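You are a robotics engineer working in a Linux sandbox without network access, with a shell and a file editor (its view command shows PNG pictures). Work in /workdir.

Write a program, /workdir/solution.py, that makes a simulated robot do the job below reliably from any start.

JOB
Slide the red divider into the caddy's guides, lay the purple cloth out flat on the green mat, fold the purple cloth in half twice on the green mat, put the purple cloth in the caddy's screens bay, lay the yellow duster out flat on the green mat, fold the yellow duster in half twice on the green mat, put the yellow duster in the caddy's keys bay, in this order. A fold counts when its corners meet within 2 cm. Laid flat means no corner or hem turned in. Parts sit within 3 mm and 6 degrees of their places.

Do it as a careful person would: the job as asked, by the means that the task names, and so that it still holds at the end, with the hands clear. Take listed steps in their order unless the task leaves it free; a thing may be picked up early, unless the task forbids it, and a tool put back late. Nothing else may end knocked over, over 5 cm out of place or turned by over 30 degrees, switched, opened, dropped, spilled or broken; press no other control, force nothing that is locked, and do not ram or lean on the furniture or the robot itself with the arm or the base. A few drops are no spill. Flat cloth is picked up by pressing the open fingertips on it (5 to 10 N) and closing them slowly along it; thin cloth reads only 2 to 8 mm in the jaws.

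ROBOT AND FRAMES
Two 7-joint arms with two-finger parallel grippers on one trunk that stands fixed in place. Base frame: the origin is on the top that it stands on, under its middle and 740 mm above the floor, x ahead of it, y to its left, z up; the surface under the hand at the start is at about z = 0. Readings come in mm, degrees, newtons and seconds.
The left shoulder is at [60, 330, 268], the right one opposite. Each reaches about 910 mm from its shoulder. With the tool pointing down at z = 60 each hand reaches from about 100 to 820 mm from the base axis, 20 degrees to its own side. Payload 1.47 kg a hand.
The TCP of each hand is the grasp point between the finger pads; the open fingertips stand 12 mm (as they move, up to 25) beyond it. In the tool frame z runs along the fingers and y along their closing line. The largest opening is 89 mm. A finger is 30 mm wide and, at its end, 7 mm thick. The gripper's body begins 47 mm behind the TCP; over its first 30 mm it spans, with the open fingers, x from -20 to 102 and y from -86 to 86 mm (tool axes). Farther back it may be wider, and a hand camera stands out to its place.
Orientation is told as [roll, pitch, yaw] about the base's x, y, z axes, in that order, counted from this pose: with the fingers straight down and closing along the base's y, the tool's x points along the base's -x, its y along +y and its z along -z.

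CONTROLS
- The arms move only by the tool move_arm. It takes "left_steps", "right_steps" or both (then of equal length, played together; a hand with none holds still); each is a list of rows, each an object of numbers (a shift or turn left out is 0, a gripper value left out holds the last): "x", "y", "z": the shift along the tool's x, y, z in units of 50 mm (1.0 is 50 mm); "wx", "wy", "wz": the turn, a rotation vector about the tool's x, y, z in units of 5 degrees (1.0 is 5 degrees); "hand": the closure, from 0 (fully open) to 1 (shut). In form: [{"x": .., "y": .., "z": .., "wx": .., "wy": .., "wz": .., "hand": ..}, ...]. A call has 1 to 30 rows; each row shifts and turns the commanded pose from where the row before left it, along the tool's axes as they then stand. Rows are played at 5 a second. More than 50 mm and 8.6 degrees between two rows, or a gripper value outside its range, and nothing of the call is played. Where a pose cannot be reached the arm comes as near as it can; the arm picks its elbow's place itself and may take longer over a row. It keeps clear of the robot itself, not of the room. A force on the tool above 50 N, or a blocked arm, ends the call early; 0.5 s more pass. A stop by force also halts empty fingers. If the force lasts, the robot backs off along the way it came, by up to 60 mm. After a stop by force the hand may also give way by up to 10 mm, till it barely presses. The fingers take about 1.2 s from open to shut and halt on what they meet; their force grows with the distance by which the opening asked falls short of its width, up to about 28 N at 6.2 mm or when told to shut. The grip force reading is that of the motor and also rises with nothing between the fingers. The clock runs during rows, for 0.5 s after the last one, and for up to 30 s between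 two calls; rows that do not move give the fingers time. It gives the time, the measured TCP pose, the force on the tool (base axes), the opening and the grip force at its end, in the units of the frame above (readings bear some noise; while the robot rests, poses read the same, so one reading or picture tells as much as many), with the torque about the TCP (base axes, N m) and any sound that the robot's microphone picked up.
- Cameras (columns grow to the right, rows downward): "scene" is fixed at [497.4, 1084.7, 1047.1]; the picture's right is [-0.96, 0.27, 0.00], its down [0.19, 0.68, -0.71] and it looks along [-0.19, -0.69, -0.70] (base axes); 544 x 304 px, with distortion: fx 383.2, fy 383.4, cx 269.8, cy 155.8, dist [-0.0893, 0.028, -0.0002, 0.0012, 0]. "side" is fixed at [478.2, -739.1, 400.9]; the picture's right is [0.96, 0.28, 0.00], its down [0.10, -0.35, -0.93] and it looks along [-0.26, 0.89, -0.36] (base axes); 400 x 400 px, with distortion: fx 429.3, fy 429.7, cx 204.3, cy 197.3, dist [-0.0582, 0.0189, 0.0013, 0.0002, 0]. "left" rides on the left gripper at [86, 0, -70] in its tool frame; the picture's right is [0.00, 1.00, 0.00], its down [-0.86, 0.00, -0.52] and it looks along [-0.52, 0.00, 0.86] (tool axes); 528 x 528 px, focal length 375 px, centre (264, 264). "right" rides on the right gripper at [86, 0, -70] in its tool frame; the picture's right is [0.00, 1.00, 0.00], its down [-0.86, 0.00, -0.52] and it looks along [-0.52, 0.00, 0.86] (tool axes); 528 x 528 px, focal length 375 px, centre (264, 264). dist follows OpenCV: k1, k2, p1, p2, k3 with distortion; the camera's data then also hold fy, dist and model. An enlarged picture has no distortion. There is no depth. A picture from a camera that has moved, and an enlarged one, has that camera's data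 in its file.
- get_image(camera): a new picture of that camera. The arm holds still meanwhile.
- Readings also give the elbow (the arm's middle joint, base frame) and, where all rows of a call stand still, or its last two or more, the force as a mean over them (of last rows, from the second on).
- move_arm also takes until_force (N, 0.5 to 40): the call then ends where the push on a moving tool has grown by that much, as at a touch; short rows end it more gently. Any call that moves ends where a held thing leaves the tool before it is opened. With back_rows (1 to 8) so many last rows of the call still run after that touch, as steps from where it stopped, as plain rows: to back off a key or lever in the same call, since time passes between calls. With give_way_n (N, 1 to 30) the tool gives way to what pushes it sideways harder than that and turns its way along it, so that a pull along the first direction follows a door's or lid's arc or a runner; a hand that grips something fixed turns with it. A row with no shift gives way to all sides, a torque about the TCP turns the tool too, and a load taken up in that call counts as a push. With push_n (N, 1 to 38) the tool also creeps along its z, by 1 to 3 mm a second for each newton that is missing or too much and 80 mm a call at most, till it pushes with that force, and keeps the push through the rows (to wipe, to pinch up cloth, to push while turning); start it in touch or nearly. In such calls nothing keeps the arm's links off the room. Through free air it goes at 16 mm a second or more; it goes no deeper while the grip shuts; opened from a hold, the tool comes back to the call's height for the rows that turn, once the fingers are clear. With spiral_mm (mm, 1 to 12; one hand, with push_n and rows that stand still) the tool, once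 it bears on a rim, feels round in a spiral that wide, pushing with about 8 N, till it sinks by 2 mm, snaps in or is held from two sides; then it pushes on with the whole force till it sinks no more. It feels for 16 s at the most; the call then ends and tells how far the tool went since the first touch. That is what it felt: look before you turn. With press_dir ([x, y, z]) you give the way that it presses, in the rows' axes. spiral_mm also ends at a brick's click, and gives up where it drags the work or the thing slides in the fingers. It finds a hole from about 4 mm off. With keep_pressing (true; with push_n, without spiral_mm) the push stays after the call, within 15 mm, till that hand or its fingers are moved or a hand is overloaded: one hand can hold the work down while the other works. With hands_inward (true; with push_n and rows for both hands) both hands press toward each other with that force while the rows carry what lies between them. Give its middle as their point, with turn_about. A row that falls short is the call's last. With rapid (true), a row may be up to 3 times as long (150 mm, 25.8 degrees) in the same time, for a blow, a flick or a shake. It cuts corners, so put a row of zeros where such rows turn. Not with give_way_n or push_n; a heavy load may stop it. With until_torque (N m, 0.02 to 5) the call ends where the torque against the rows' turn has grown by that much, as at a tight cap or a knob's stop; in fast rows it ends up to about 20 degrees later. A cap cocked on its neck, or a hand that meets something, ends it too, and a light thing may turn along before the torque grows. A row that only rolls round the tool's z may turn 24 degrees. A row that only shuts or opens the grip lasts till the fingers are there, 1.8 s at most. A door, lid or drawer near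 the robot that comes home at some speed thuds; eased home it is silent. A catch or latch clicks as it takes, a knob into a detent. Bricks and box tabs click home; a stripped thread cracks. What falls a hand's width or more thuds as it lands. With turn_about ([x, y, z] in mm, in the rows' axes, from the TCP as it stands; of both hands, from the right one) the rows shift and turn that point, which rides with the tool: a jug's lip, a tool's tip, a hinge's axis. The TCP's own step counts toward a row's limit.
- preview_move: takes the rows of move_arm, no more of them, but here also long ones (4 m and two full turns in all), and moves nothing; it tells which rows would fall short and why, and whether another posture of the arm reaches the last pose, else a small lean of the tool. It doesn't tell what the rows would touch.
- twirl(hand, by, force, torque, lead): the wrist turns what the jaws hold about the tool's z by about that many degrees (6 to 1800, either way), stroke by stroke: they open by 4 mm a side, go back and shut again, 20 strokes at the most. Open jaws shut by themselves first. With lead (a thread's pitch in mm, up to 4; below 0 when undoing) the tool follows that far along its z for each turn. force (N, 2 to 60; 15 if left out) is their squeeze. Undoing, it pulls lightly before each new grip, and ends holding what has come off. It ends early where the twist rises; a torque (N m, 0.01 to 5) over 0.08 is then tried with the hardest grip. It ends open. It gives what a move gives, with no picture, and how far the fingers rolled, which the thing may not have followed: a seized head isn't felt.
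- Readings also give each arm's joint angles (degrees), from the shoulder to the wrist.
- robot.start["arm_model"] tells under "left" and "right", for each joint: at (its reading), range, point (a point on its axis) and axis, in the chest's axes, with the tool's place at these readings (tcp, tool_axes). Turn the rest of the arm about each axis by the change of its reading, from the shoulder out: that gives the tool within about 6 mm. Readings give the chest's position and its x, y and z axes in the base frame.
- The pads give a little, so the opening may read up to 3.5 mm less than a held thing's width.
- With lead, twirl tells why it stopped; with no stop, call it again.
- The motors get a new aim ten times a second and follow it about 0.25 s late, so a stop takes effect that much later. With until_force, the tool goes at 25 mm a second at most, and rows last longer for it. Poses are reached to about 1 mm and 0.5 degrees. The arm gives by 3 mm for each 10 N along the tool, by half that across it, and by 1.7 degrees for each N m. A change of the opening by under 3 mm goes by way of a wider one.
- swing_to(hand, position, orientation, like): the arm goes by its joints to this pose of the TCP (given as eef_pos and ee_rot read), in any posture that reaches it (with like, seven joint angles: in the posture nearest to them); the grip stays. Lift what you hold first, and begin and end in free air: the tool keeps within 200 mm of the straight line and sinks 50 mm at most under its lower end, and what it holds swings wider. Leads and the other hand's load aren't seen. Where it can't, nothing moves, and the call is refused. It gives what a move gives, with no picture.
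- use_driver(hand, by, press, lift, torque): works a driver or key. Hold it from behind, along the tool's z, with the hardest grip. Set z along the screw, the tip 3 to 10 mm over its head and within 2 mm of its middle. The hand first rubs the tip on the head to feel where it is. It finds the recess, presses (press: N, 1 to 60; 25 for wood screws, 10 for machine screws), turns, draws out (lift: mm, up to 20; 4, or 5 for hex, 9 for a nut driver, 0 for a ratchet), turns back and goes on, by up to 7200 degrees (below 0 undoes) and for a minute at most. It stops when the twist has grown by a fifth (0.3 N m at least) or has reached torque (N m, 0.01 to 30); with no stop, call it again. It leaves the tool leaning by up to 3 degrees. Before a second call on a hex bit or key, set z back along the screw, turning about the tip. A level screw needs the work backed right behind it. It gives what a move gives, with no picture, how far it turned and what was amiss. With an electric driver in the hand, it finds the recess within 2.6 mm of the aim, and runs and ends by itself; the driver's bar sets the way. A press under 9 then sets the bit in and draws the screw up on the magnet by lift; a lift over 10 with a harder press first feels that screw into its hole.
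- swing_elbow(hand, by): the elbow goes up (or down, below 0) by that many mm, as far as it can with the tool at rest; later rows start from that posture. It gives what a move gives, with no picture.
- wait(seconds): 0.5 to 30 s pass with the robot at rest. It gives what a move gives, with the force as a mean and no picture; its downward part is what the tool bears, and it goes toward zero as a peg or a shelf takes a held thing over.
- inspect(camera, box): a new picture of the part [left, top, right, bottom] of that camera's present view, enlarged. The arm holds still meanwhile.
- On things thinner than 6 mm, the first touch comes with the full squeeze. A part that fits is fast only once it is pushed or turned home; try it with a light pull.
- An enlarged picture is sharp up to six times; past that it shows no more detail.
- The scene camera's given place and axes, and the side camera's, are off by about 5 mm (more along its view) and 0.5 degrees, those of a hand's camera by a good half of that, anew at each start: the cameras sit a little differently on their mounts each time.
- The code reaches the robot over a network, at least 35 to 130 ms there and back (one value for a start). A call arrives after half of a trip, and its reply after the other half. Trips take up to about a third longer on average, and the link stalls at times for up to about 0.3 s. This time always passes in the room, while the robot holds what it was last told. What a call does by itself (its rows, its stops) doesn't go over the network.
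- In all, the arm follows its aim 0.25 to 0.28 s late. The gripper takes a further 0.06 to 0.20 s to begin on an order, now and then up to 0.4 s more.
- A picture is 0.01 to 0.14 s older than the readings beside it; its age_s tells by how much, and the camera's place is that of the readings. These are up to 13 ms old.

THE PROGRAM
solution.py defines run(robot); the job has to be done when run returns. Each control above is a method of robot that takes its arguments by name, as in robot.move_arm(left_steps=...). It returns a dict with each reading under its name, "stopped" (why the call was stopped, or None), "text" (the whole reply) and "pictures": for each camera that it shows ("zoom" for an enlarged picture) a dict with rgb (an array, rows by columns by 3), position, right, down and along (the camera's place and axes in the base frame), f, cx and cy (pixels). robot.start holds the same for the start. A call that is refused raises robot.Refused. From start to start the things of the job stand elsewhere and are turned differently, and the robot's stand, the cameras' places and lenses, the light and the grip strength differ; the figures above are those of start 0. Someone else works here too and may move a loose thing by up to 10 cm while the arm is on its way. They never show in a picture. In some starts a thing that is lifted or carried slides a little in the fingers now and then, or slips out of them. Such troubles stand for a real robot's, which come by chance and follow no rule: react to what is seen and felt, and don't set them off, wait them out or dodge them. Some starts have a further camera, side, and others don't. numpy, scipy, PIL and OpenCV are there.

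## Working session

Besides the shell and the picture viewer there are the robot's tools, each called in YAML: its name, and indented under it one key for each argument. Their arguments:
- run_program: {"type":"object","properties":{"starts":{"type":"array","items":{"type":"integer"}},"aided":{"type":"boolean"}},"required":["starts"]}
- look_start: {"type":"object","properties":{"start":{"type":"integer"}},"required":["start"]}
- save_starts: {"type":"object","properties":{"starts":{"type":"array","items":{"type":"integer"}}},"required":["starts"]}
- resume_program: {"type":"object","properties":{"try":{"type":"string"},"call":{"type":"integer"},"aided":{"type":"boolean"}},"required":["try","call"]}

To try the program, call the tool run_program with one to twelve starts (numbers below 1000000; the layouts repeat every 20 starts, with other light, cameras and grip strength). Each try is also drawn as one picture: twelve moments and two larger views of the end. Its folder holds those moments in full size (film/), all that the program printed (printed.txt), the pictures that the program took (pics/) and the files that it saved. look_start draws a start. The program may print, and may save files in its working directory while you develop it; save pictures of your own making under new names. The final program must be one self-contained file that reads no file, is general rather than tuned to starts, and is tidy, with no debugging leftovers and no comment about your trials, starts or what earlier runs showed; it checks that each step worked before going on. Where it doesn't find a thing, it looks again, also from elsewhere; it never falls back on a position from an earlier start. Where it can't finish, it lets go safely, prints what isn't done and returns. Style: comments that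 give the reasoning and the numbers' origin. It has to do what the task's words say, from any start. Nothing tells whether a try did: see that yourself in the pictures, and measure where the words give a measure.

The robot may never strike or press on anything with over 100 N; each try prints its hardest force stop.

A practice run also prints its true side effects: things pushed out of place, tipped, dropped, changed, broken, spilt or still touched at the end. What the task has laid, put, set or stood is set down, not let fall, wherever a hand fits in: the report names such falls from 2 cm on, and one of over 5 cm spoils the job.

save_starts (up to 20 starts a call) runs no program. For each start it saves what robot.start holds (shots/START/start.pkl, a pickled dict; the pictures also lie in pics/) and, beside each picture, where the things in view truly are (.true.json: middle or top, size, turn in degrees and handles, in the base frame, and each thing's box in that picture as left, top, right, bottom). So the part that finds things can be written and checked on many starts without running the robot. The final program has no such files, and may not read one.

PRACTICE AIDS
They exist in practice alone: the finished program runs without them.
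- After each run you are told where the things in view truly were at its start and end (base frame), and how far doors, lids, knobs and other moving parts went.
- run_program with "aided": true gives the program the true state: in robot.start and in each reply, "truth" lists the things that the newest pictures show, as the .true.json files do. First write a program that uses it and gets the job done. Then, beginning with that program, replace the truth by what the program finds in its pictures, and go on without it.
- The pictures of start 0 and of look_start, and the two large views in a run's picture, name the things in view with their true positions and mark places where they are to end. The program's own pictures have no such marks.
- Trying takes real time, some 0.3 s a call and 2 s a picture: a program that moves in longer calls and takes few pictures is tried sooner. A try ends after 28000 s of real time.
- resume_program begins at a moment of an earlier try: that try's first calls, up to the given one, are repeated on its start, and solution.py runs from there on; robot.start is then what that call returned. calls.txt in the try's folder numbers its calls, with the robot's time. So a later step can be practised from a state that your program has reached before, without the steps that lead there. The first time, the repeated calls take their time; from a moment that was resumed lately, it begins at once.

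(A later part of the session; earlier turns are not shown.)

run_program:
  starts: [20,21,22,23,24,25,26,27]
  aided: true

```text
start 20: the program ran to its end; ended at 422 s after 202 calls; force stops 0; side effects: none; picture: runs/039_start20/film.png
truly, at the start (base frame, mm): red divider middle [303.0, -27.0, 34.0], turned -1.0 degrees; purple cloth middle [249.0, 497.0, 20.0], its own corners [[263.0, 506.0, 1.0], [242.0, 410.0, 1.0], [243.0, 420.0, 2.0], [193.0, 580.0, 1.0]], 21% lying open; green mat top [320.0, 190.0, 2.0], turned 90.0 degrees; caddy's screens bay top [240.0, -165.0, 4.0], turned -90.0 degrees; yellow duster middle [456.0, 494.0, 20.0], its own corners [[497.0, 484.0, 1.0], [463.0, 382.0, 1.0], [393.0, 466.0, 38.0], [493.0, 584.0, 1.0]], 28% lying open; caddy's keys bay top [420.0, -165.0, 4.0], turned -90.0 degrees; divider stand middle [303.0, -27.0, 11.0], turned -1.0 degrees; cleaning caddy middle [330.0, -165.0, 23.0], turned -90.0 degrees
truly, at the end (base frame, mm): red divider middle [330.0, -164.0, 33.0], turned 90.0 degrees; purple cloth middle [343.0, 173.0, 3.0], its own corners [[224.0, 308.0, 3.0], [207.0, 60.0, 3.0], [461.0, 41.0, 3.0], [478.0, 292.0, 5.0]], 99% lying open; green mat top [320.0, 190.0, 2.0], turned 90.0 degrees; caddy's screens bay top [240.0, -164.0, 4.0], turned -90.0 degrees; yellow duster middle [456.0, 494.0, 20.0], its own corners [[497.0, 484.0, 1.0], [463.0, 382.0, 1.0], [393.0, 466.0, 38.0], [493.0, 584.0, 1.0]], 28% lying open; caddy's keys bay top [420.0, -164.0, 4.0], turned -90.0 degrees; cleaning caddy middle [330.0, -164.0, 23.0], turned -90.0 degrees; divider stand middle [303.0, -27.0, 11.0], turned -1.0 degrees; lead plug middle [260.0, -408.0, 7.0], turned 0.0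 degrees; lead plug middle [296.0, -428.0, 7.0], turned 0.0 degrees; lead plug middle [188.0, -398.0, 7.0], turned 0.0 degrees; lead plug middle [224.0, -448.0, 7.0], turned 0.0 degrees

start 21: the program ran to its end; ended at 432 s after 189 calls; force stops 0; side effects: none; picture: runs/039_start21/film.png
truly, at the start (base frame, mm): red divider middle [203.0, -25.0, 34.0], turned -8.0 degrees; purple cloth middle [248.0, 497.0, 20.0], its own corners [[263.0, 506.0, 1.0], [242.0, 410.0, 1.0], [242.0, 420.0, 2.0], [193.0, 580.0, 1.0]], 21% lying open; green mat top [320.0, 190.0, 2.0], turned 90.0 degrees; caddy's screens bay top [240.0, -165.0, 4.0], turned -90.0 degrees; yellow duster middle [456.0, 494.0, 20.0], its own corners [[497.0, 484.0, 1.0], [463.0, 382.0, 1.0], [393.0, 466.0, 38.0], [493.0, 584.0, 1.0]], 28% lying open; caddy's keys bay top [420.0, -165.0, 4.0], turned -90.0 degrees; cleaning caddy middle [330.0, -165.0, 23.0], turned -90.0 degrees; divider stand middle [203.0, -25.0, 11.0], turned -8.0 degrees
truly, at the end (base frame, mm): red divider middle [328.0, -164.0, 33.0], turned 90.0 degrees; purple cloth middle [343.0, 169.0, 4.0], its own corners [[463.0, 296.0, 16.0], [465.0, 40.0, 14.0], [215.0, 43.0, 3.0], [216.0, 294.0, 3.0]], 98% lying open; green mat top [320.0, 190.0, 2.0], turned 90.0 degrees; caddy's screens bay top [238.0, -165.0, 4.0], turned -90.0 degrees; yellow duster middle [456.0, 494.0, 20.0], its own corners [[497.0, 484.0, 1.0], [463.0, 382.0, 1.0], [393.0, 466.0, 38.0], [493.0, 584.0, 1.0]], 28% lying open; caddy's keys bay top [418.0, -165.0, 4.0], turned -90.0 degrees; divider stand middle [203.0, -25.0, 11.0], turned -8.0 degrees

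start 22: the program ran to its end; ended at 430 s after 193 calls; force stops 0; side effects: none; picture: runs/039_start22/film.png
truly, at the start (base frame, mm): red divider middle [270.0, -32.0, 34.0], turned -4.0 degrees; purple cloth middle [248.0, 497.0, 20.0], its own corners [[263.0, 506.0, 1.0], [242.0, 410.0, 1.0], [242.0, 420.0, 2.0], [193.0, 580.0, 1.0]], 21% lying open; green mat top [320.0, 190.0, 2.0], turned 90.0 degrees; caddy's screens bay top [240.0, -165.0, 4.0], turned -90.0 degrees; yellow duster middle [456.0, 494.0, 20.0], its own corners [[497.0, 484.0, 1.0], [463.0, 382.0, 1.0], [393.0, 466.0, 38.0], [493.0, 584.0, 1.0]], 28% lying open; caddy's keys bay top [420.0, -165.0, 4.0], turned -90.0 degrees; divider stand middle [270.0, -32.0, 11.0], turned -4.0 degrees; cleaning caddy middle [330.0, -165.0, 23.0], turned -90.0 degrees
truly, at the end (base frame, mm): red divider middle [330.0, -164.0, 33.0], turned 90.0 degrees; purple cloth middle [343.0, 172.0, 3.0], its own corners [[229.0, 307.0, 3.0], [207.0, 52.0, 3.0], [462.0, 43.0, 3.0], [470.0, 296.0, 8.0]], 98% lying open; green mat top [320.0, 190.0, 2.0], turned 90.0 degrees; caddy's screens bay top [240.0, -164.0, 4.0], turned -90.0 degrees; yellow duster middle [456.0, 494.0, 20.0], its own corners [[497.0, 484.0, 1.0], [463.0, 382.0, 1.0], [393.0, 466.0, 38.0], [493.0, 584.0, 1.0]], 28% lying open; caddy's keys bay top [420.0, -164.0, 4.0], turned -90.0 degrees; cleaning caddy middle [330.0, -164.0, 23.0], turned -90.0 degrees; divider stand middle [270.0, -32.0, 11.0], turned -4.0 degrees; lead plug middle [260.0, -408.0, 7.0], turned 0.0 degrees; lead plug middle [296.0, -428.0, 7.0], turned 0.0 degrees; lead plug middle [188.0, -398.0, 7.0], turned 0.0 degrees; lead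 plug middle [224.0, -448.0, 7.0], turned 0.0 degrees

start 23: the program ran to its end; ended at 509 s after 233 calls; force stops 0; side effects: none; picture: runs/039_start23/film.png
truly, at the start (base frame, mm): red divider middle [307.0, -29.0, 34.0], turned 1.0 degrees; purple cloth middle [248.0, 497.0, 20.0], its own corners [[263.0, 506.0, 1.0], [242.0, 410.0, 1.0], [242.0, 420.0, 2.0], [193.0, 580.0, 1.0]], 21% lying open; green mat top [320.0, 190.0, 2.0], turned 90.0 degrees; caddy's screens bay top [240.0, -165.0, 4.0], turned -90.0 degrees; yellow duster middle [456.0, 494.0, 20.0], its own corners [[497.0, 484.0, 1.0], [463.0, 382.0, 1.0], [393.0, 466.0, 38.0], [493.0, 584.0, 1.0]], 28% lying open; caddy's keys bay top [420.0, -165.0, 4.0], turned -90.0 degrees; divider stand middle [307.0, -29.0, 11.0], turned 1.0 degrees; cleaning caddy middle [330.0, -165.0, 23.0], turned -90.0 degrees
truly, at the end (base frame, mm): red divider middle [330.0, -168.0, 33.0], turned 90.0 degrees; purple cloth middle [347.0, 168.0, 4.0], its own corners [[223.0, 39.0, 3.0], [475.0, 41.0, 4.0], [472.0, 293.0, 7.0], [224.0, 290.0, 3.0]], 98% lying open; green mat top [320.0, 190.0, 2.0], turned 90.0 degrees; caddy's screens bay top [239.0, -167.0, 4.0], turned -90.0 degrees; yellow duster middle [456.0, 494.0, 20.0], its own corners [[497.0, 484.0, 1.0], [463.0, 382.0, 1.0], [393.0, 466.0, 38.0], [493.0, 584.0, 1.0]], 28% lying open; caddy's keys bay top [419.0, -167.0, 4.0], turned -90.0 degrees; divider stand middle [307.0, -28.0, 11.0], turned 2.0 degrees; cleaning caddy middle [329.0, -167.0, 23.0], turned -90.0 degrees

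start 24: the program ran to its end; ended at 809 s after 347 calls; force stops 0; side effects: none; picture: runs/039_start24/film.png
truly, at the start (base frame, mm): red divider middle [227.0, -31.0, 34.0], turned 3.0 degrees; purple cloth middle [248.0, 497.0, 20.0], its own corners [[263.0, 506.0, 1.0], [242.0, 410.0, 1.0], [242.0, 420.0, 2.0], [193.0, 580.0, 1.0]], 21% lying open; green mat top [320.0, 190.0, 2.0], turned 90.0 degrees; caddy's screens bay top [240.0, -165.0, 4.0], turned -90.0 degrees; yellow duster middle [456.0, 494.0, 20.0], its own corners [[497.0, 484.0, 1.0], [463.0, 382.0, 1.0], [393.0, 466.0, 38.0], [493.0, 584.0, 1.0]], 28% lying open; caddy's keys bay top [420.0, -165.0, 4.0], turned -90.0 degrees; divider stand middle [227.0, -31.0, 11.0], turned 3.0 degrees; cleaning caddy middle [330.0, -165.0, 23.0], turned -90.0 degrees
truly, at the end (base frame, mm): red divider middle [331.0, -165.0, 33.0], turned 90.0 degrees; purple cloth middle [239.0, -159.0, 8.0], its own corners [[294.0, -89.0, 8.0], [304.0, -111.0, 13.0], [283.0, -94.0, 22.0], [296.0, -91.0, 8.0]], 27% lying open; green mat top [320.0, 190.0, 2.0], turned 90.0 degrees; caddy's screens bay top [240.0, -165.0, 4.0], turned -90.0 degrees; yellow duster middle [348.0, 168.0, 4.0], its own corners [[223.0, 295.0, 12.0], [470.0, 291.0, 13.0], [470.0, 38.0, 13.0], [224.0, 44.0, 8.0]], 97% lying open; caddy's keys bay top [420.0, -165.0, 4.0], turned -90.0 degrees; cleaning caddy middle [330.0, -165.0, 23.0], turned -90.0 degrees; divider stand middle [227.0, -32.0, 11.0], turned 4.0 degrees; lead plug middle [260.0, -408.0, 7.0], turned 0.0 degrees; lead plug middle [296.0, -428.0, 7.0], turned 0.0 degrees; lead plug middle [188.0, -398.0, 7.0], turned 0.0 degrees

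start 25: the program ran to its end; ended at 268 s after 132 calls; force stops 0; side effects: none; picture: runs/039_start25/film.png
truly, at the start (base frame, mm): red divider middle [286.0, -30.0, 34.0], turned -1.0 degrees; purple cloth middle [249.0, 497.0, 20.0], its own corners [[263.0, 506.0, 1.0], [242.0, 410.0, 1.0], [243.0, 420.0, 2.0], [193.0, 580.0, 1.0]], 21% lying open; green mat top [320.0, 190.0, 2.0], turned 90.0 degrees; caddy's screens bay top [240.0, -165.0, 4.0], turned -90.0 degrees; yellow duster middle [456.0, 494.0, 20.0], its own corners [[497.0, 484.0, 1.0], [463.0, 382.0, 1.0], [393.0, 466.0, 38.0], [493.0, 584.0, 1.0]], 28% lying open; caddy's keys bay top [420.0, -165.0, 4.0], turned -90.0 degrees; divider stand middle [286.0, -30.0, 11.0], turned -1.0 degrees; cleaning caddy middle [330.0, -165.0, 23.0], turned -90.0 degrees
truly, at the end (base frame, mm): red divider middle [331.0, -165.0, 33.0], turned 91.0 degrees; purple cloth middle [348.0, 159.0, 4.0], its own corners [[222.0, 285.0, 13.0], [471.0, 287.0, 14.0], [472.0, 31.0, 12.0], [224.0, 33.0, 3.0]], 98% lying open; green mat top [320.0, 190.0, 2.0], turned 90.0 degrees; caddy's screens bay top [241.0, -166.0, 4.0], turned -90.0 degrees; yellow duster middle [456.0, 494.0, 20.0], its own corners [[497.0, 484.0, 1.0], [463.0, 382.0, 1.0], [393.0, 466.0, 38.0], [493.0, 584.0, 1.0]], 28% lying open; caddy's keys bay top [421.0, -165.0, 4.0], turned -90.0 degrees; divider stand middle [286.0, -32.0, 11.0], turned -1.0 degrees; cleaning caddy middle [331.0, -165.0, 23.0], turned -90.0 degrees

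start 26: the program ran to its end; ended at 372 s after 169 calls; force stops 0; side effects: none; picture: runs/039_start26/film.png
truly, at the start (base frame, mm): red divider middle [260.0, -25.0, 34.0], turned -7.0 degrees; purple cloth middle [249.0, 497.0, 20.0], its own corners [[263.0, 506.0, 1.0], [242.0, 410.0, 1.0], [243.0, 420.0, 2.0], [193.0, 580.0, 1.0]], 21% lying open; green mat top [320.0, 190.0, 2.0], turned 90.0 degrees; caddy's screens bay top [240.0, -165.0, 4.0], turned -90.0 degrees; yellow duster middle [456.0, 494.0, 20.0], its own corners [[497.0, 484.0, 1.0], [463.0, 382.0, 1.0], [393.0, 466.0, 38.0], [493.0, 584.0, 1.0]], 28% lying open; caddy's keys bay top [420.0, -165.0, 4.0], turned -90.0 degrees; divider stand middle [260.0, -25.0, 11.0], turned -7.0 degrees; cleaning caddy middle [330.0, -165.0, 23.0], turned -90.0 degrees
truly, at the end (base frame, mm): red divider middle [329.0, -165.0, 33.0], turned 90.0 degrees; purple cloth middle [341.0, 155.0, 3.0], its own corners [[460.0, 286.0, 9.0], [475.0, 41.0, 6.0], [224.0, 20.0, 10.0], [206.0, 274.0, 3.0]], 98% lying open; green mat top [320.0, 190.0, 2.0], turned 90.0 degrees; caddy's screens bay top [239.0, -165.0, 4.0], turned -90.0 degrees; yellow duster middle [456.0, 494.0, 20.0], its own corners [[497.0, 484.0, 1.0], [463.0, 382.0, 1.0], [393.0, 466.0, 38.0], [493.0, 584.0, 1.0]], 28% lying open; caddy's keys bay top [419.0, -165.0, 4.0], turned -90.0 degrees; cleaning caddy middle [329.0, -165.0, 23.0], turned -90.0 degrees; divider stand middle [260.0, -25.0, 11.0], turned -7.0 degrees; lead plug middle [260.0, -408.0, 7.0], turned 0.0 degrees; lead plug middle [296.0, -428.0, 7.0], turned 0.0 degrees; lead plug middle [188.0, -398.0, 7.0], turned 0.0 degrees; lead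 plug middle [224.0, -448.0, 7.0], turned 0.0 degrees

start 27: the program ran to its end; ended at 427 s after 196 calls; force stops 0; side effects: none; picture: runs/039_start27/film.png
truly, at the start (base frame, mm): red divider middle [314.0, -27.0, 34.0], turned -2.0 degrees; purple cloth middle [248.0, 497.0, 20.0], its own corners [[263.0, 506.0, 1.0], [242.0, 410.0, 1.0], [242.0, 420.0, 2.0], [193.0, 580.0, 1.0]], 21% lying open; green mat top [320.0, 190.0, 2.0], turned 90.0 degrees; caddy's screens bay top [240.0, -165.0, 4.0], turned -90.0 degrees; yellow duster middle [456.0, 494.0, 20.0], its own corners [[497.0, 484.0, 1.0], [463.0, 382.0, 1.0], [393.0, 466.0, 38.0], [493.0, 584.0, 1.0]], 28% lying open; caddy's keys bay top [420.0, -165.0, 4.0], turned -90.0 degrees; divider stand middle [314.0, -27.0, 11.0], turned -2.0 degrees; cleaning caddy middle [330.0, -165.0, 23.0], turned -90.0 degrees
truly, at the end (base frame, mm): red divider middle [330.0, -165.0, 33.0], turned 90.0 degrees; purple cloth middle [359.0, 175.0, 4.0], its own corners [[237.0, 308.0, 11.0], [481.0, 299.0, 15.0], [476.0, 46.0, 13.0], [225.0, 53.0, 3.0]], 99% lying open; green mat top [320.0, 190.0, 2.0], turned 90.0 degrees; caddy's screens bay top [240.0, -165.0, 4.0], turned -90.0 degrees; yellow duster middle [456.0, 494.0, 20.0], its own corners [[497.0, 484.0, 1.0], [463.0, 382.0, 1.0], [393.0, 466.0, 38.0], [493.0, 584.0, 1.0]], 28% lying open; caddy's keys bay top [420.0, -165.0, 4.0], turned -90.0 degrees; cleaning caddy middle [330.0, -165.0, 23.0], turned -90.0 degrees; divider stand middle [314.0, -27.0, 11.0], turned -2.0 degrees; lead plug middle [260.0, -408.0, 7.0], turned 0.0 degrees; lead plug middle [296.0, -428.0, 7.0], turned 0.0 degrees; lead plug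 middle [188.0, -398.0, 7.0], turned 0.0 degrees
```

```bash
cd /workdir && python3 dev/sum.py 039 | cut -c1-220 | head -120
```

```text
20 C f-1.25 f-1.22 s p p 70 36.0 0.55 D S335 part S212 S223 sm i i S205 i i i sm S171 i i i sm EXC T511
21 C s p 145 45.0 0.55 D S335 part !#87 S212 S229 sm i i i i sm i i i i S207 i i i sm i i EXC T531
22 C s p p 70 54.0 0.55 D S335 part !#82 S214 S225 sm i i S204 i i i sm S171 i i i sm i i i i EXC T536
23 C s p p p 145 36.0 0.70 D S335 part S208 S214 S205 i i i sm S200 i i i sm S165 i i i S206 i i i EXC T658
24 C s p 70 45.0 0.70 D S335 part S212 S224 S206 i i i sm FLAT (66) i i i F1:9 (22) i i i F2:22 (39) ST:28 | 145 54.0 0.55 D S322 part S180 S206 S197 i i i sm i S171 i i !#292 i sm i i i i S208 i i i sm EXC T1251
25 C f0.39 s p p p p 145 54.0 0.70 D S217 S220 S197 i i i FLAT AGAIN EXC T295
26 C s p 70 36.0 0.55 D S214 S209 S184 i i i sm S167 i i i sm S173 i i i sm EXC T451
27 C s p 145 45.0 0.55 D S335 part S216 S217 S196 i i i sm S207 i i i sm S212 i i i sm EXC T581
```

```bash
cd /workdir && wc -l src/*.py && cat src/p6*.py
```

```text
  107 src/p0.py
  126 src/p1.py
  149 src/p2.py
   84 src/p3.py
  111 src/p4.py
  262 src/p5.py
  448 src/p6.py
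   17 src/p7.py
 1304 total
# ------------------------------------------------------------------- a cloth

OPT = dict(lean=35.0, bite=28.0, heap=26.0, bite1=26.0, bite2=36.0, bite4=36.0, inset0=12, turn=100, slide=1.3, tilt=2.0, force=10, force2=20, iron_tilt=1.5, iron_n=5, irons=(0.25, 0.06, 0.44), flap=27, flap2=0.8, share=0.55, arc=(0.37, 0.24, 0), arc2=(0.46, 0.34, 0), tries=7, again=1, peek=1)  # DEV


def fingertips(xy, z, yaw, lean=UPRIGHT, gap=None, rows=1):
    """The waypoint that puts the fingertips, not the TCP, at a place."""
    return Way(at(xy, z) - tool_axes(yaw, lean)[:, 2] * FINGERTIP, yaw, lean, gap, None, rows)


def jaws_along(direction, near):
    """The yaw, near another, at which the fingers close along a direction."""
    return nearest(heading(direction) + 90, near, 180)


def clearance(grips):
    """The room between the two hands; grips maps each to (spot, yaw).  Seen from above, a hand
    lies within 55 mm of its axis, its two knuckles and a point toward its camera."""
    cores = [spot + np.array([[0, 0], [0, 31], [0, -31], [-72, 0]]) @ [toward(yaw), toward(yaw + 90)]
             for spot, yaw in grips.values()]
    return cKDTree(cores[0]).query(cores[1])[0].min() - 2 * 55


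def within_travel(hand, spot, yaw):
    return np.clip(yaw, easy_yaw(hand, spot) - 166, easy_yaw(hand, spot) + 166)


class Cloth:
    """Spreads, folds and stows one cloth."""

    INSET = 22  # from a corner to the middle of a finger, which is 30 mm wide
    # Laying hanging cloth down: (distance before the end, height) as shares of its
    # length.  The hands run ahead of the slack, so the cloth is always drawn straight.
    LAYING = ((1.12, 1.04), (0.92, 0.84), (0.68, 0.65), (0.4, 0.39), (0.16, 0.13), (0.0, 0.0))
    # Drawing the packet over the rim: (distance past the bay's middle, height) of the fingertips.
    STOWING = ((-112, 130), (-60, 95), (-20, 60), (14, 42), (38, 14))

    def __init__(self, bench, colour, name):
        self.bench, self.arms, self.eyes = bench, bench.arms, bench.eyes
        self.colour, self.name = colour, name
        self.ahead, self.left = bench.mat.axes
        self.home = bench.mat.middle + 31 * self.ahead - 24 * self.left
        self.apart = {hand: heading(self.ahead) - 180 + 90 * SIDE[hand] for hand in HANDS}  # yaws with the cameras outward
        self.bite = {}
        self.last_seen = None

    # Seeing

    def shape_in(self, picture, layers=1):
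        z = MAT_TOP + 1 + CLOTH_LAYER * layers
        blobs = picture.blobs(self.colour, z, 4000)
        return Shape(picture, blobs[0], z) if blobs else None

    def find(self, spot, layers=1):
        """The cloth's shape from straight above, wherever it lies."""
        def from_above(spot):
            hand = self.bench.hand_for(spot)
            self.eyes.go_to(hand, at(spot, 430), nearest(self.bench.mat.angle, easy_yaw(hand, spot), 90))
            return self.shape_in(self.eyes.snap(hand, at(spot, 0), 440), layers)

        for place in self.bench.sightings(self.colour, 4000, spot):
            for _ in range(3):
                shape = from_above(place)
                if shape is None:
                    break
                if shape.whole and length(shape.middle - place) < 80:
                    tlog(self.colour)  # DEV
                    log("SHAPE k%03d cover" % CALLS[0], shape.cover, "corners", shape.corners.round().astype(int).tolist(), "sides", shape.sides(), "missing", shape.missing(), "crooked", shape.crooked())  # DEV
                    self.last_seen = shape.middle
                    return shape
                place = shape.middle
        raise Unfinished(f"the {self.name} is not to be seen")

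    # Working with the fingertips

    def approach(self, hand, spot, yaw, lean, gap):
        """The way to a spot on the table, ending just over it."""
        height = max(self.arms.place(hand)[2] - FINGERTIP, 75)
        return [Way(z=height + FINGERTIP), fingertips(spot, min(height, 110), yaw, lean, gap),
                fingertips(spot, 18, yaw, lean, gap, 3)]

    def stroke(self, strokes, forces):
        """Press the fingertips on the cloth and take their gap through some stages, each with its
        force.  strokes maps a hand to (pin, outward, yaw, tilt, gaps): the inner finger stays at
        pin and holds the cloth, the outer one moves.  tilt lowers the outer finger by that angle."""
        arms = self.arms
        if not arms.go({hand: self.approach(hand, pin + out * gaps[0] / 2, yaw, out * tilt, gaps[0])
                        for hand, (pin, out, yaw, tilt, gaps) in strokes.items()}, rest=1):
            return False
        arms.go({hand: fingertips(pin + out * gaps[0] / 2, 7, yaw, out * tilt, rows=3)
                 for hand, (pin, out, yaw, tilt, gaps) in strokes.items()})
        for stage, force in enumerate(forces):
            paths = {}
            for hand, (_, out, _, _, gaps) in strokes.items():
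                first, last = gaps[stage:stage + 2]
                # Steps of under 3 mm would make the fingers open first.
                paths[hand] = [Way(rows=1 if stage else 6)] + [
                    Way(arms.place(hand)[:2] + out * (gap - first) / 2, gap=gap)
                    for gap in np.linspace(first, last, int(abs(last - first) / 4) + 1)[1:]]
            arms.go(paths, push_n=force)
        return True

    def holds(self, *hands):
        """One layer reads 1.2 mm or more, empty jaws 0.5 mm or less, the caddy's wall over 12."""
        return all(0.7 < self.arms.gap(hand) < 12 for hand in hands)

    def take(self, grips, bite, force):
        """Pinch up hems; grips maps a hand to (edge, yaw).  The outer finger rides on the
        mat and pushes the edge, with all its layers, into a loop between the pads."""
        arms = self.arms
        for depth in (bite, bite + 7):
            if not self.stroke({hand: (edge.place + edge.inward * depth, -edge.inward, yaw, OPT["tilt"], (depth + 8, depth / 2, 0))
                                for hand, (edge, yaw) in grips.items()}, (force, 6)):
                break
            arms.go({hand: Way(arms.place(hand) + at(2 * edge.inward, 12), gap=0) for hand, (edge, _) in grips.items()}, step=7, rest=1)
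            self.bite.update(dict.fromkeys(grips, depth))
            log("TAKE", depth, {h: arms.gap(h) for h in grips})  # DEV
            grips = {hand: grip for hand, grip in grips.items() if not self.holds(hand)}
            if not grips:
                return True
            self.let_go(*grips)
        return False

    def let_go(self, *hands):
        """Open a little and draw the fingers off along their own length."""
        arms = self.arms
        paths = {}
        for hand in hands:
            back = arms.place(hand) - 45 * tool_axes(arms.yaw(hand), arms.aim[hand][4:])[:, 2]
            paths[hand] = [Way(gap=arms.gap(hand) + 12), Way(back, rows=3), Way(z=max(back[2], 110))]
        arms.go(paths)

    def iron(self, grips, reach=57):
        """Stroke the cloth outward to where its edge is to be, so that what has curled over lies flat again."""
        log("IRON")  # DEV
        self.stroke({hand: (edge.place + edge.inward * reach, -edge.inward, yaw, -OPT["iron_tilt"], (4, reach))
                     for hand, (edge, yaw) in grips.items()}, [OPT["iron_n"]])
        self.arms.go({hand: Way(z=100) for hand in grips})

    def peek(self, note, layers=1):  # DEV
        if OPT["peek"]: self.find(self.home + (layers > 1) * 50 * self.ahead + (layers > 2) * 50 * self.left, layers); log(note)  # DEV

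    # Spreading

    def lay(self, ends, yaws, way, drop, lean=0.0):
        """Lay hanging cloth down along a direction, so that the fingertips come to these ends."""
        self.lower({hand: [fingertips(spot, MAT_TOP + 9 + drop * z, within_travel(hand, spot, yaws[hand]),
                                      self.ahead * np.interp(e, (0, 0.92), (lean, 12 * max(0, way @ self.ahead))))
                           for e, z in self.LAYING for spot in [end - drop * e * way]] for hand, end in ends.items()})
        return self.holds(*ends)

    def stretch(self, over, across, yaws):
        """Lift the cloth with both hands over a spot and pull it taut along a direction.  Returns their distance."""
        arms = self.arms
        places = [arms.place(hand)[:2] for hand in HANDS]
        middle, slack = np.mean(places, 0), length(places[0] - places[1]) - 3
        swing = nearest(heading(places[0] - places[1]) - heading(across), 0)
        arms.go({hand: [Way(at(middle + (over - middle) * f + SIDE[hand] * slack / 2 * toward(heading(across) + swing * (1 - f)),
                               100 + 220 * min(1, 1.5 * f)), np.interp(f, (0, 1), (arms.yaw(hand), yaws[hand])), UPRIGHT)
                        for f in np.linspace(0, 1, 5)] for hand in HANDS}, step=40, rest=1)
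        if self.holds(*HANDS):
            arms.go({hand: Way(over + SIDE[hand] * 170 * across) for hand in HANDS}, step=3, until_force=2)
        log("SPAN", length(arms.place("left") - arms.place("right")) - 5, arms.gap("left"), arms.gap("right"))  # DEV
        return min(length(arms.place("left") - arms.place("right")) - 5, 310)

    def draw_out(self, hand, yaw):
        """Let the cloth hang free from one hand and draw it across the mat, to the near left."""
        way = toward(heading(self.left) + 35)
        end = self.home + 45 * self.left + 150 * way
        start = end - 380 * way
        self.arms.go({hand: [Way(z=100), Way(at((self.arms.place(hand)[:2] + self.home) / 2, 380)),
                             Way(at(start, 420), within_travel(hand, start, yaw), UPRIGHT)]}, step=35, rest=4)
        return self.holds(hand) and self.lay({hand: end}, {hand: yaw}, 1.1 * way, 310)

    def corner_grip(self, hand, shape, tip, inset, liking=None):
        """The grip (hem, yaw, way) at a tip, or None.  The camera is to stand off beyond the tip:
        then the hem runs toward the other hand without a twist when the cloth is stretched."""
        grips = []
        for way in (1, -1):
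            hem = shape.hem(tip, way, inset)
            straight = wanted = nearest(heading(hem.inward) - 90 * way, liking or easy_yaw(hand, hem.place))
            if liking and abs(wanted - liking) > 110:
                wanted = nearest(wanted, liking, 180)
            yaw = within_travel(hand, hem.place, wanted)
            hands = {hand: (hem.place + 30 * hem.inward, yaw), None: (self.arms.place(OTHER[hand])[:2], self.arms.yaw(OTHER[hand]))}
            if clearance(hands) > 15 and self.bench.free(hem.place) and self.bench.reaches(hand, hem.place):
                cost = abs(straight - (liking or straight)) / 3 + abs(yaw - wanted) - min(shape.straight(tip, way), 48)
                grips.append((cost, hem, yaw, way))
        return min(grips, key=lambda grip: grip[0])[1:] if grips else None

    def trailing(self, way):
        """The shape of the cloth that the left hand holds, and the two tips that lie farthest that way."""
        shape = self.shape_in(self.eyes.look("right", at(self.home + 70 * unit(self.ahead - self.left), 400)))
        tlog(self.colour); log("SHAPE k%03d" % CALLS[0])  # DEV
        return shape, sorted(shape.tips() if shape else [], key=lambda tip: -shape.point(tip) @ way)[:2]

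    def take_trailing(self, way):
        shape, tips = self.trailing(way)
        for tip in tips:
            liking = nearest(heading(self.arms.place("left")[:2] - shape.point(tip)), self.apart["right"])
            grip = self.corner_grip("right", shape, tip, OPT["inset0"], liking)
            log("TRAIL", grip)  # DEV
            if grip:
                return self.take({"right": grip[:2]}, OPT["bite1"], OPT["force"])
        return False

    def part_layers(self):
        """Stroke the upper layer back from the farthest tip, so that the lower one can be taken alone."""
        shape, tips = self.trailing(self.ahead)
        for tip in tips[:1]:
            log("NOTE part")  # DEV
            self.stroke({"right": (shape.point(tip), -self.ahead, self.apart["right"], 1.5, (50, 86))}, [4])
            self.arms.go({"right": Way(self.arms.place("right")[:2] - 25 * self.ahead)}, step=5, push_n=4)
            self.arms.go({"right": Way(z=100)})

    def unfurl(self, shape, skip):
        """Open the cloth.  When it is drawn along by one corner, the opposite one trails last; drawn
        by these two, a third one does.  Held by the first and the third, it hangs open."""
        hand = self.bench.hand_for(shape.middle)
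        tips = sorted(shape.tips(), key=shape.cornerlike, reverse=True)
        grips = [grip for tip in tips for grip in [self.corner_grip(hand, shape, tip, OPT["inset0"])] if grip]
        if grips:
            hem, yaw, _ = grips[skip % len(grips)]
        else:
            hem = self.bench.free_spot(shape)
            yaw = jaws_along(hem.inward, easy_yaw(hand, hem.place))
        log("DRAG", hem, yaw)  # DEV
        if not (self.take({hand: (hem, yaw)}, OPT["heap"], OPT["force"]) and self.draw_out(hand, self.apart[hand])
                and hand == "left" and self.take_trailing(0.5 * self.ahead - self.left)):
            return
        span = self.stretch(self.home + 40 * self.ahead, self.left, self.apart)
        if span > CLOTH_SIDE:
            end = self.home - 60 * self.ahead + 22 * self.left
            if not self.lay({h: end + SIDE[h] * span / 2 * self.left for h in HANDS}, self.apart, -OPT["slide"] * self.ahead, 185):
                return
            self.let_go("right")
            self.part_layers()
            if not self.take_trailing(self.ahead):
                return
            span = self.stretch(self.home, self.left, self.apart)
        # The left hand holds the upper layer's hem; turning it outward, as far as there is room, swings that layer open.
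        yaws = dict(self.apart, left=self.apart["left"] - np.interp(span, (150, 195), (0, OPT["turn"])))
        span = self.stretch(self.home, self.left, yaws)
        end = self.home + 125 * self.ahead
        self.lay({h: end + SIDE[h] * span / 2 * self.left for h in HANDS}, yaws, self.ahead, 235)

    def plan_side(self, shape):
        """Grips of both hands at the ends of a bare side and their yaws once it runs across, or None."""
        plans = []
        for (flaw, first, last), inward in itertools.product(shape.bare_sides(), (None, *HANDS)):
            ends = {"left": (first, 1), "right": (last, -1)}
            normal = unit(perp(shape.point(last) - shape.point(first)))
            swing = nearest(heading(normal) - heading(self.ahead), 0)
            insets = {hand: next((inset for inset in range(self.INSET, 60, 6) if self.bench.reaches(hand, shape.hem(*end, inset).place + 10 * normal)), 60)
                      for hand, end in ends.items()}
            # The cameras are best turned away from each other, but the wrists' travel may forbid it.
            yaws = {hand: yaw - 180 * SIDE[hand] * (hand == inward) for hand, yaw in self.apart.items()}
            grips = {hand: (Edge(shape.hem(*end, insets[hand]).place, normal), yaws[hand] + swing) for hand, end in ends.items()}
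            if (abs(swing) < 105 and clearance({hand: (hem.place, yaw) for hand, (hem, yaw) in grips.items()}) > 14
                    and all(yaw == within_travel(hand, hem.place, yaw) and self.bench.free(hem.place) for hand, (hem, yaw) in grips.items())):
                plans.append((flaw + abs(swing) / 6 + 4 * bool(inward), grips, yaws, (insets["right"] - insets["left"]) / 2))
        for cost, grips, *plan in sorted(plans, key=lambda plan: plan[0])[:5]:
            if self.arms.can({hand: self.approach(hand, hem.place + 10 * hem.inward, yaw, UPRIGHT, 36)
                              for hand, (hem, yaw) in grips.items()}):
                log("PLAN", cost, {h: (g[0].place.round().tolist(), round(g[1])) for h, g in grips.items()}, plan)  # DEV
                return grips, *plan
        return None

    def lay_by_side(self, grips, yaws, aside):
        """Lift the cloth by a side, so that it hangs open, and lay it on the mat the other way up."""
        if not self.take(grips, OPT["bite"], OPT["force"]):
            return
        span = self.stretch(self.home, self.left, yaws)
        far = self.home + CLOTH_SIDE / 2 * self.ahead
        if self.lay({hand: far - OPT["flap"] * self.ahead + (aside + SIDE[hand] * span / 2) * self.left
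                     for hand in HANDS}, yaws, self.ahead, CLOTH_SIDE - 20, OPT["lean"]):
            self.let_go(*HANDS)
            self.peek("PEEK0")  # DEV
            self.iron_hem(Edge(far, -self.ahead))

    def iron_hem(self, middle):
        """Iron a whole hem with both hands; a part that is left standing would pull the rest up again."""
        for first in OPT["irons"]:
            self.iron({hand: (middle._replace(place=middle.place + perp(middle.inward) * CLOTH_SIDE * (share - 0.5)),
                              jaws_along(middle.inward, self.apart[hand])) for hand, share in zip(HANDS, (first, first + 0.5))})

    def smooth(self, shape):
        """Iron the hems wherever they stay short of the full square."""
        square = Rect.around(shape.outline)
        corners = square._replace(size=np.maximum(square.size - 4, CLOTH_SIDE - 4)).corners
        edges = [Edge(a + (b - a) * share, unit(perp(b - a))) for a, b in zip(corners, np.roll(corners, -1, 0))
                 for share in np.linspace(0.06, 0.94, 7)]
        lacks = [length(shape.point(shape.index(edge.place)) - edge.place) for edge in edges]
        log("LACKS", np.array(lacks).round())  # DEV
        for lack, edge in sorted(zip(lacks, edges), key=lambda pair: -pair[0])[:4]:
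            if lack > 5:
                hand = self.bench.hand_for(edge.place + 20 * edge.inward)
                self.iron({hand: (edge, jaws_along(edge.inward, easy_yaw(hand, edge.place)))})

    def lower(self, paths, step=30):
        """Follow paths that end on the table.  If the cloth leaves one hand, which stops
        the move, the other still sets it down."""
        if not self.arms.go(paths, step=step):
            self.arms.go({hand: path[-1] for hand, path in paths.items()}, step=5, until_force=8)

    def near_hems(self, shape):
        """The shares of the near side at which the hands can take it; the left hand's is None if it is too near."""
        near, share = shape.side_toward(-self.ahead), self.INSET / CLOTH_SIDE
        reached = (s for s in share * np.linspace(1, 2.6, 9)
                   if self.bench.reaches("left", shape.side_edge(near, s).place + 10 * self.ahead))
        return {"left": next(reached, None), "right": 1 - share}

    def flat(self, shape, tolerance):
        return (shape.sides().min() > CLOTH_SIDE - tolerance and shape.missing().max() < tolerance
                and shape.crooked().max() < 0.8 * tolerance and self.bench.mat.outside(shape.outline).max() < -1)

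    def spread(self, spot):
        """Lay the cloth out flat on the mat.  A measure that has not helped gives way to a more thorough one."""
        smoothed = laid = unfurled = 0
        for attempt in range(OPT["tries"]):
            shape = self.find(spot)
            spot = self.home
            if self.flat(shape, 9 + 0.6 * max(0, attempt - 6)) and self.near_hems(shape)["left"]:
                log("FLAT")  # DEV
                return shape
            if shape.cover > 0.9 and laid and not smoothed:
                log("NOTE sm")  # DEV
                self.smooth(shape)
                smoothed += 1
                continue
            plan = shape.cover > 0.55 and laid < 4 and self.plan_side(shape)
            if plan:
                self.lay_by_side(*plan)
                smoothed, laid = 0, laid + 1
            else:
                self.unfurl(shape, unfurled // 2)
                smoothed, laid, unfurled = 0, 0, unfurled + 1
            self.let_go(*HANDS)
        raise Unfinished(f"the {self.name} does not lie flat")

    # Folding

    def arc(self, start, end, yaws, leans, shares, heights):
        """Waypoints of a fold.  The arc stays inside the half circle round the crease, so that
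        the half that is carried hangs slack and does not pull at the half that lies."""
        return [fingertips(start + (end - start) * f, MAT_TOP + 8 + 3 * f + length(end - start) * np.interp(abs(f - 0.5), (0, 0.25, 0.5), heights),
                           np.interp(f, (0, 1), yaws), leans[f > 0.5] * abs(2 * f - 1)) for f in shares]

    def neat(self, shape, size):
        """Whether the outline is a clean rectangle of that size.  A corner that misses its fellow by
        2 cm makes it 2 cm longer along the crease or 1 cm wider across it, or leaves a hem crooked."""
        excess = np.sort(shape.sides()) - np.repeat(size, 2)
        log("NEAT", excess, shape.missing().max(), shape.crooked().max())  # DEV
        return (-12 < excess.min() and np.all(excess < np.repeat(size, 2) * 0.025 + 5.5)
                and shape.missing().max() < 12 and shape.crooked().max() < 7)

    def first_fold(self, shape):
        """Both hands carry the near hem over to the far one.  Returns the strip, or None."""
        arms = self.arms
        near = shape.side_toward(-self.ahead)
        grips, goals = {}, {}
        for hand, share in self.near_hems(shape).items():
            hem, goals[hand] = shape.side_edge(near, share), shape.side_edge(near + 2, 1 - share)
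            grips[hand] = hem, jaws_along(hem.inward, nearest(heading(-SIDE[hand] * self.left), easy_yaw(hand, shape.middle)))
        if not self.take(grips, OPT["bite"], OPT["force"]):
            self.let_go(*HANDS)
            return None
        self.lower({hand: self.arc(arms.place(hand)[:2], goal.place + goal.inward * OPT["flap"],
                                   (arms.yaw(hand), jaws_along(goal.inward, arms.yaw(hand))),
                                   (np.zeros(2), -goal.inward * OPT["lean"]), (0.25, 0.5, 0.75, 1), OPT["arc"]) for hand, goal in goals.items()}, 18)
        both = self.holds(*HANDS)
        self.let_go(*HANDS)
        if both:
            self.peek("PEEK1", 2)  # DEV
            self.iron_hem(shape.side_edge(near + 2))
        strip = self.find(shape.middle + CLOTH_SIDE / 4 * self.ahead, 2)
        log("FOLD1")  # DEV
        return strip if self.neat(strip, (CLOTH_SIDE / 2, CLOTH_SIDE)) or OPT["again"] == 1 and strip.cover < 0.56 else None

    def second_fold(self, strip):
        """The left hand carries the strip's right end over to its left end.  Two hands have no room
        there; it holds near the middle, and the cloth is stiff enough for the corners to follow.
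        Returns the packet, or None."""
        arms, hand = self.arms, "left"
        self.bench.park("right")
        end = strip.side_toward(-self.left)
        hem, goal = strip.side_edge(end, OPT["share"]), strip.side_edge(end + 2, 1 - OPT["share"])
        yaw = jaws_along(hem.inward, easy_yaw(hand, strip.middle))
        if not self.take({hand: (hem, yaw)}, OPT["bite2"], OPT["force2"]):
            return None
        self.lower({hand: self.arc(arms.place(hand)[:2], goal.place + goal.inward * OPT["flap2"] * self.bite[hand],
                                   (yaw, jaws_along(goal.inward, yaw)), (np.zeros(2), -goal.inward * OPT["lean"]), (0.25, 0.5, 0.75, 1), OPT["arc2"])}, 18)
        held = self.holds(hand)
        self.let_go(hand)
        if held:
            self.peek("PEEK2", 4)  # DEV
            for share in (0.5, 0.12, 0.88):
                self.iron({hand: (strip.side_edge(end + 2, share), yaw)}, self.bite[hand] + 21)
        packet = self.find(strip.middle + CLOTH_SIDE / 4 * self.left, 4)
        log("FOLD2")  # DEV
        return packet if self.neat(packet, (CLOTH_SIDE / 2, CLOTH_SIDE / 2)) or OPT["again"] == 1 and packet.cover < 0.33 else None

    # Stowing

    def stow(self, packet, end):
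        """Take the packet by its thick fold, where no layer can fall open, and draw it over the rim
        into the bay at that end of the caddy, which makes all its layers trail the same way."""
        arms, bench, hand = self.arms, self.bench, "right"
        bench.park("left")
        edge = packet.side_edge(packet.side_toward(-self.left))
        # From the outer end of the caddy the camera has the divider in view.
        yaw = nearest(jaws_along(edge.inward, heading(-end * bench.caddy.axes[0])), easy_yaw(hand, packet.middle))
        if not self.take({hand: (edge, yaw)}, OPT["bite4"], 20):
            return False
        start = arms.place(hand)[:2]
        arms.go({hand: [fingertips(start + edge.inward * s, z, yaw) for s, z in ((10, 50), (45, 95), (80, 170))]}, step=20)
        for _ in range(3):
            bay = bench.bay(end)
            way = toward(nearest(bay.angle + 90, heading(-edge.inward), 180))
            yaw = jaws_along(way, yaw)
            arms.go({hand: fingertips(bay.middle - way * 115, 170, yaw)}, step=30, rest=2)
            if not bench.track_caddy():
                self.lower({hand: [fingertips(self.home + way * s, z, yaw) for s, z in self.STOWING]}, 12)
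                self.let_go(hand)
                raise Unfinished("the caddy is not to be seen")
            tlog(self.colour); log("HANG")  # DEV
            if length(bench.bay(end).corners - bay.corners) < 16:
                break
        bay = bench.bay(end)
        if self.holds(hand):
            self.lower({hand: [fingertips(bay.middle + way * s, z, yaw) for s, z in self.STOWING]}, 12)
        self.let_go(hand)
        packet = self.find(bay.middle, 4)
        log("STOWED", bay.outside(packet.outline).max())  # DEV
        return OPT["again"] == 1 or bay.outside(packet.outline).max() < 0 and packet.sides().max() < CLOTH_SIDE / 2 + 16 and packet.cover > 0.21

    def put_away(self, end):
        """Spread, fold and stow the cloth; whatever goes wrong, it is spread anew."""
        spot = self.bench.glimpse(self.colour, 4000, self.home)
        for _ in range(OPT["again"]):
            strip = self.first_fold(self.spread(spot))
            packet = strip and self.second_fold(strip)
            if packet and self.stow(packet, end):
                return
            spot = self.last_seen
            log("AGAIN")  # DEV
        raise Unfinished(f"the {self.name} does not stay folded")
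```

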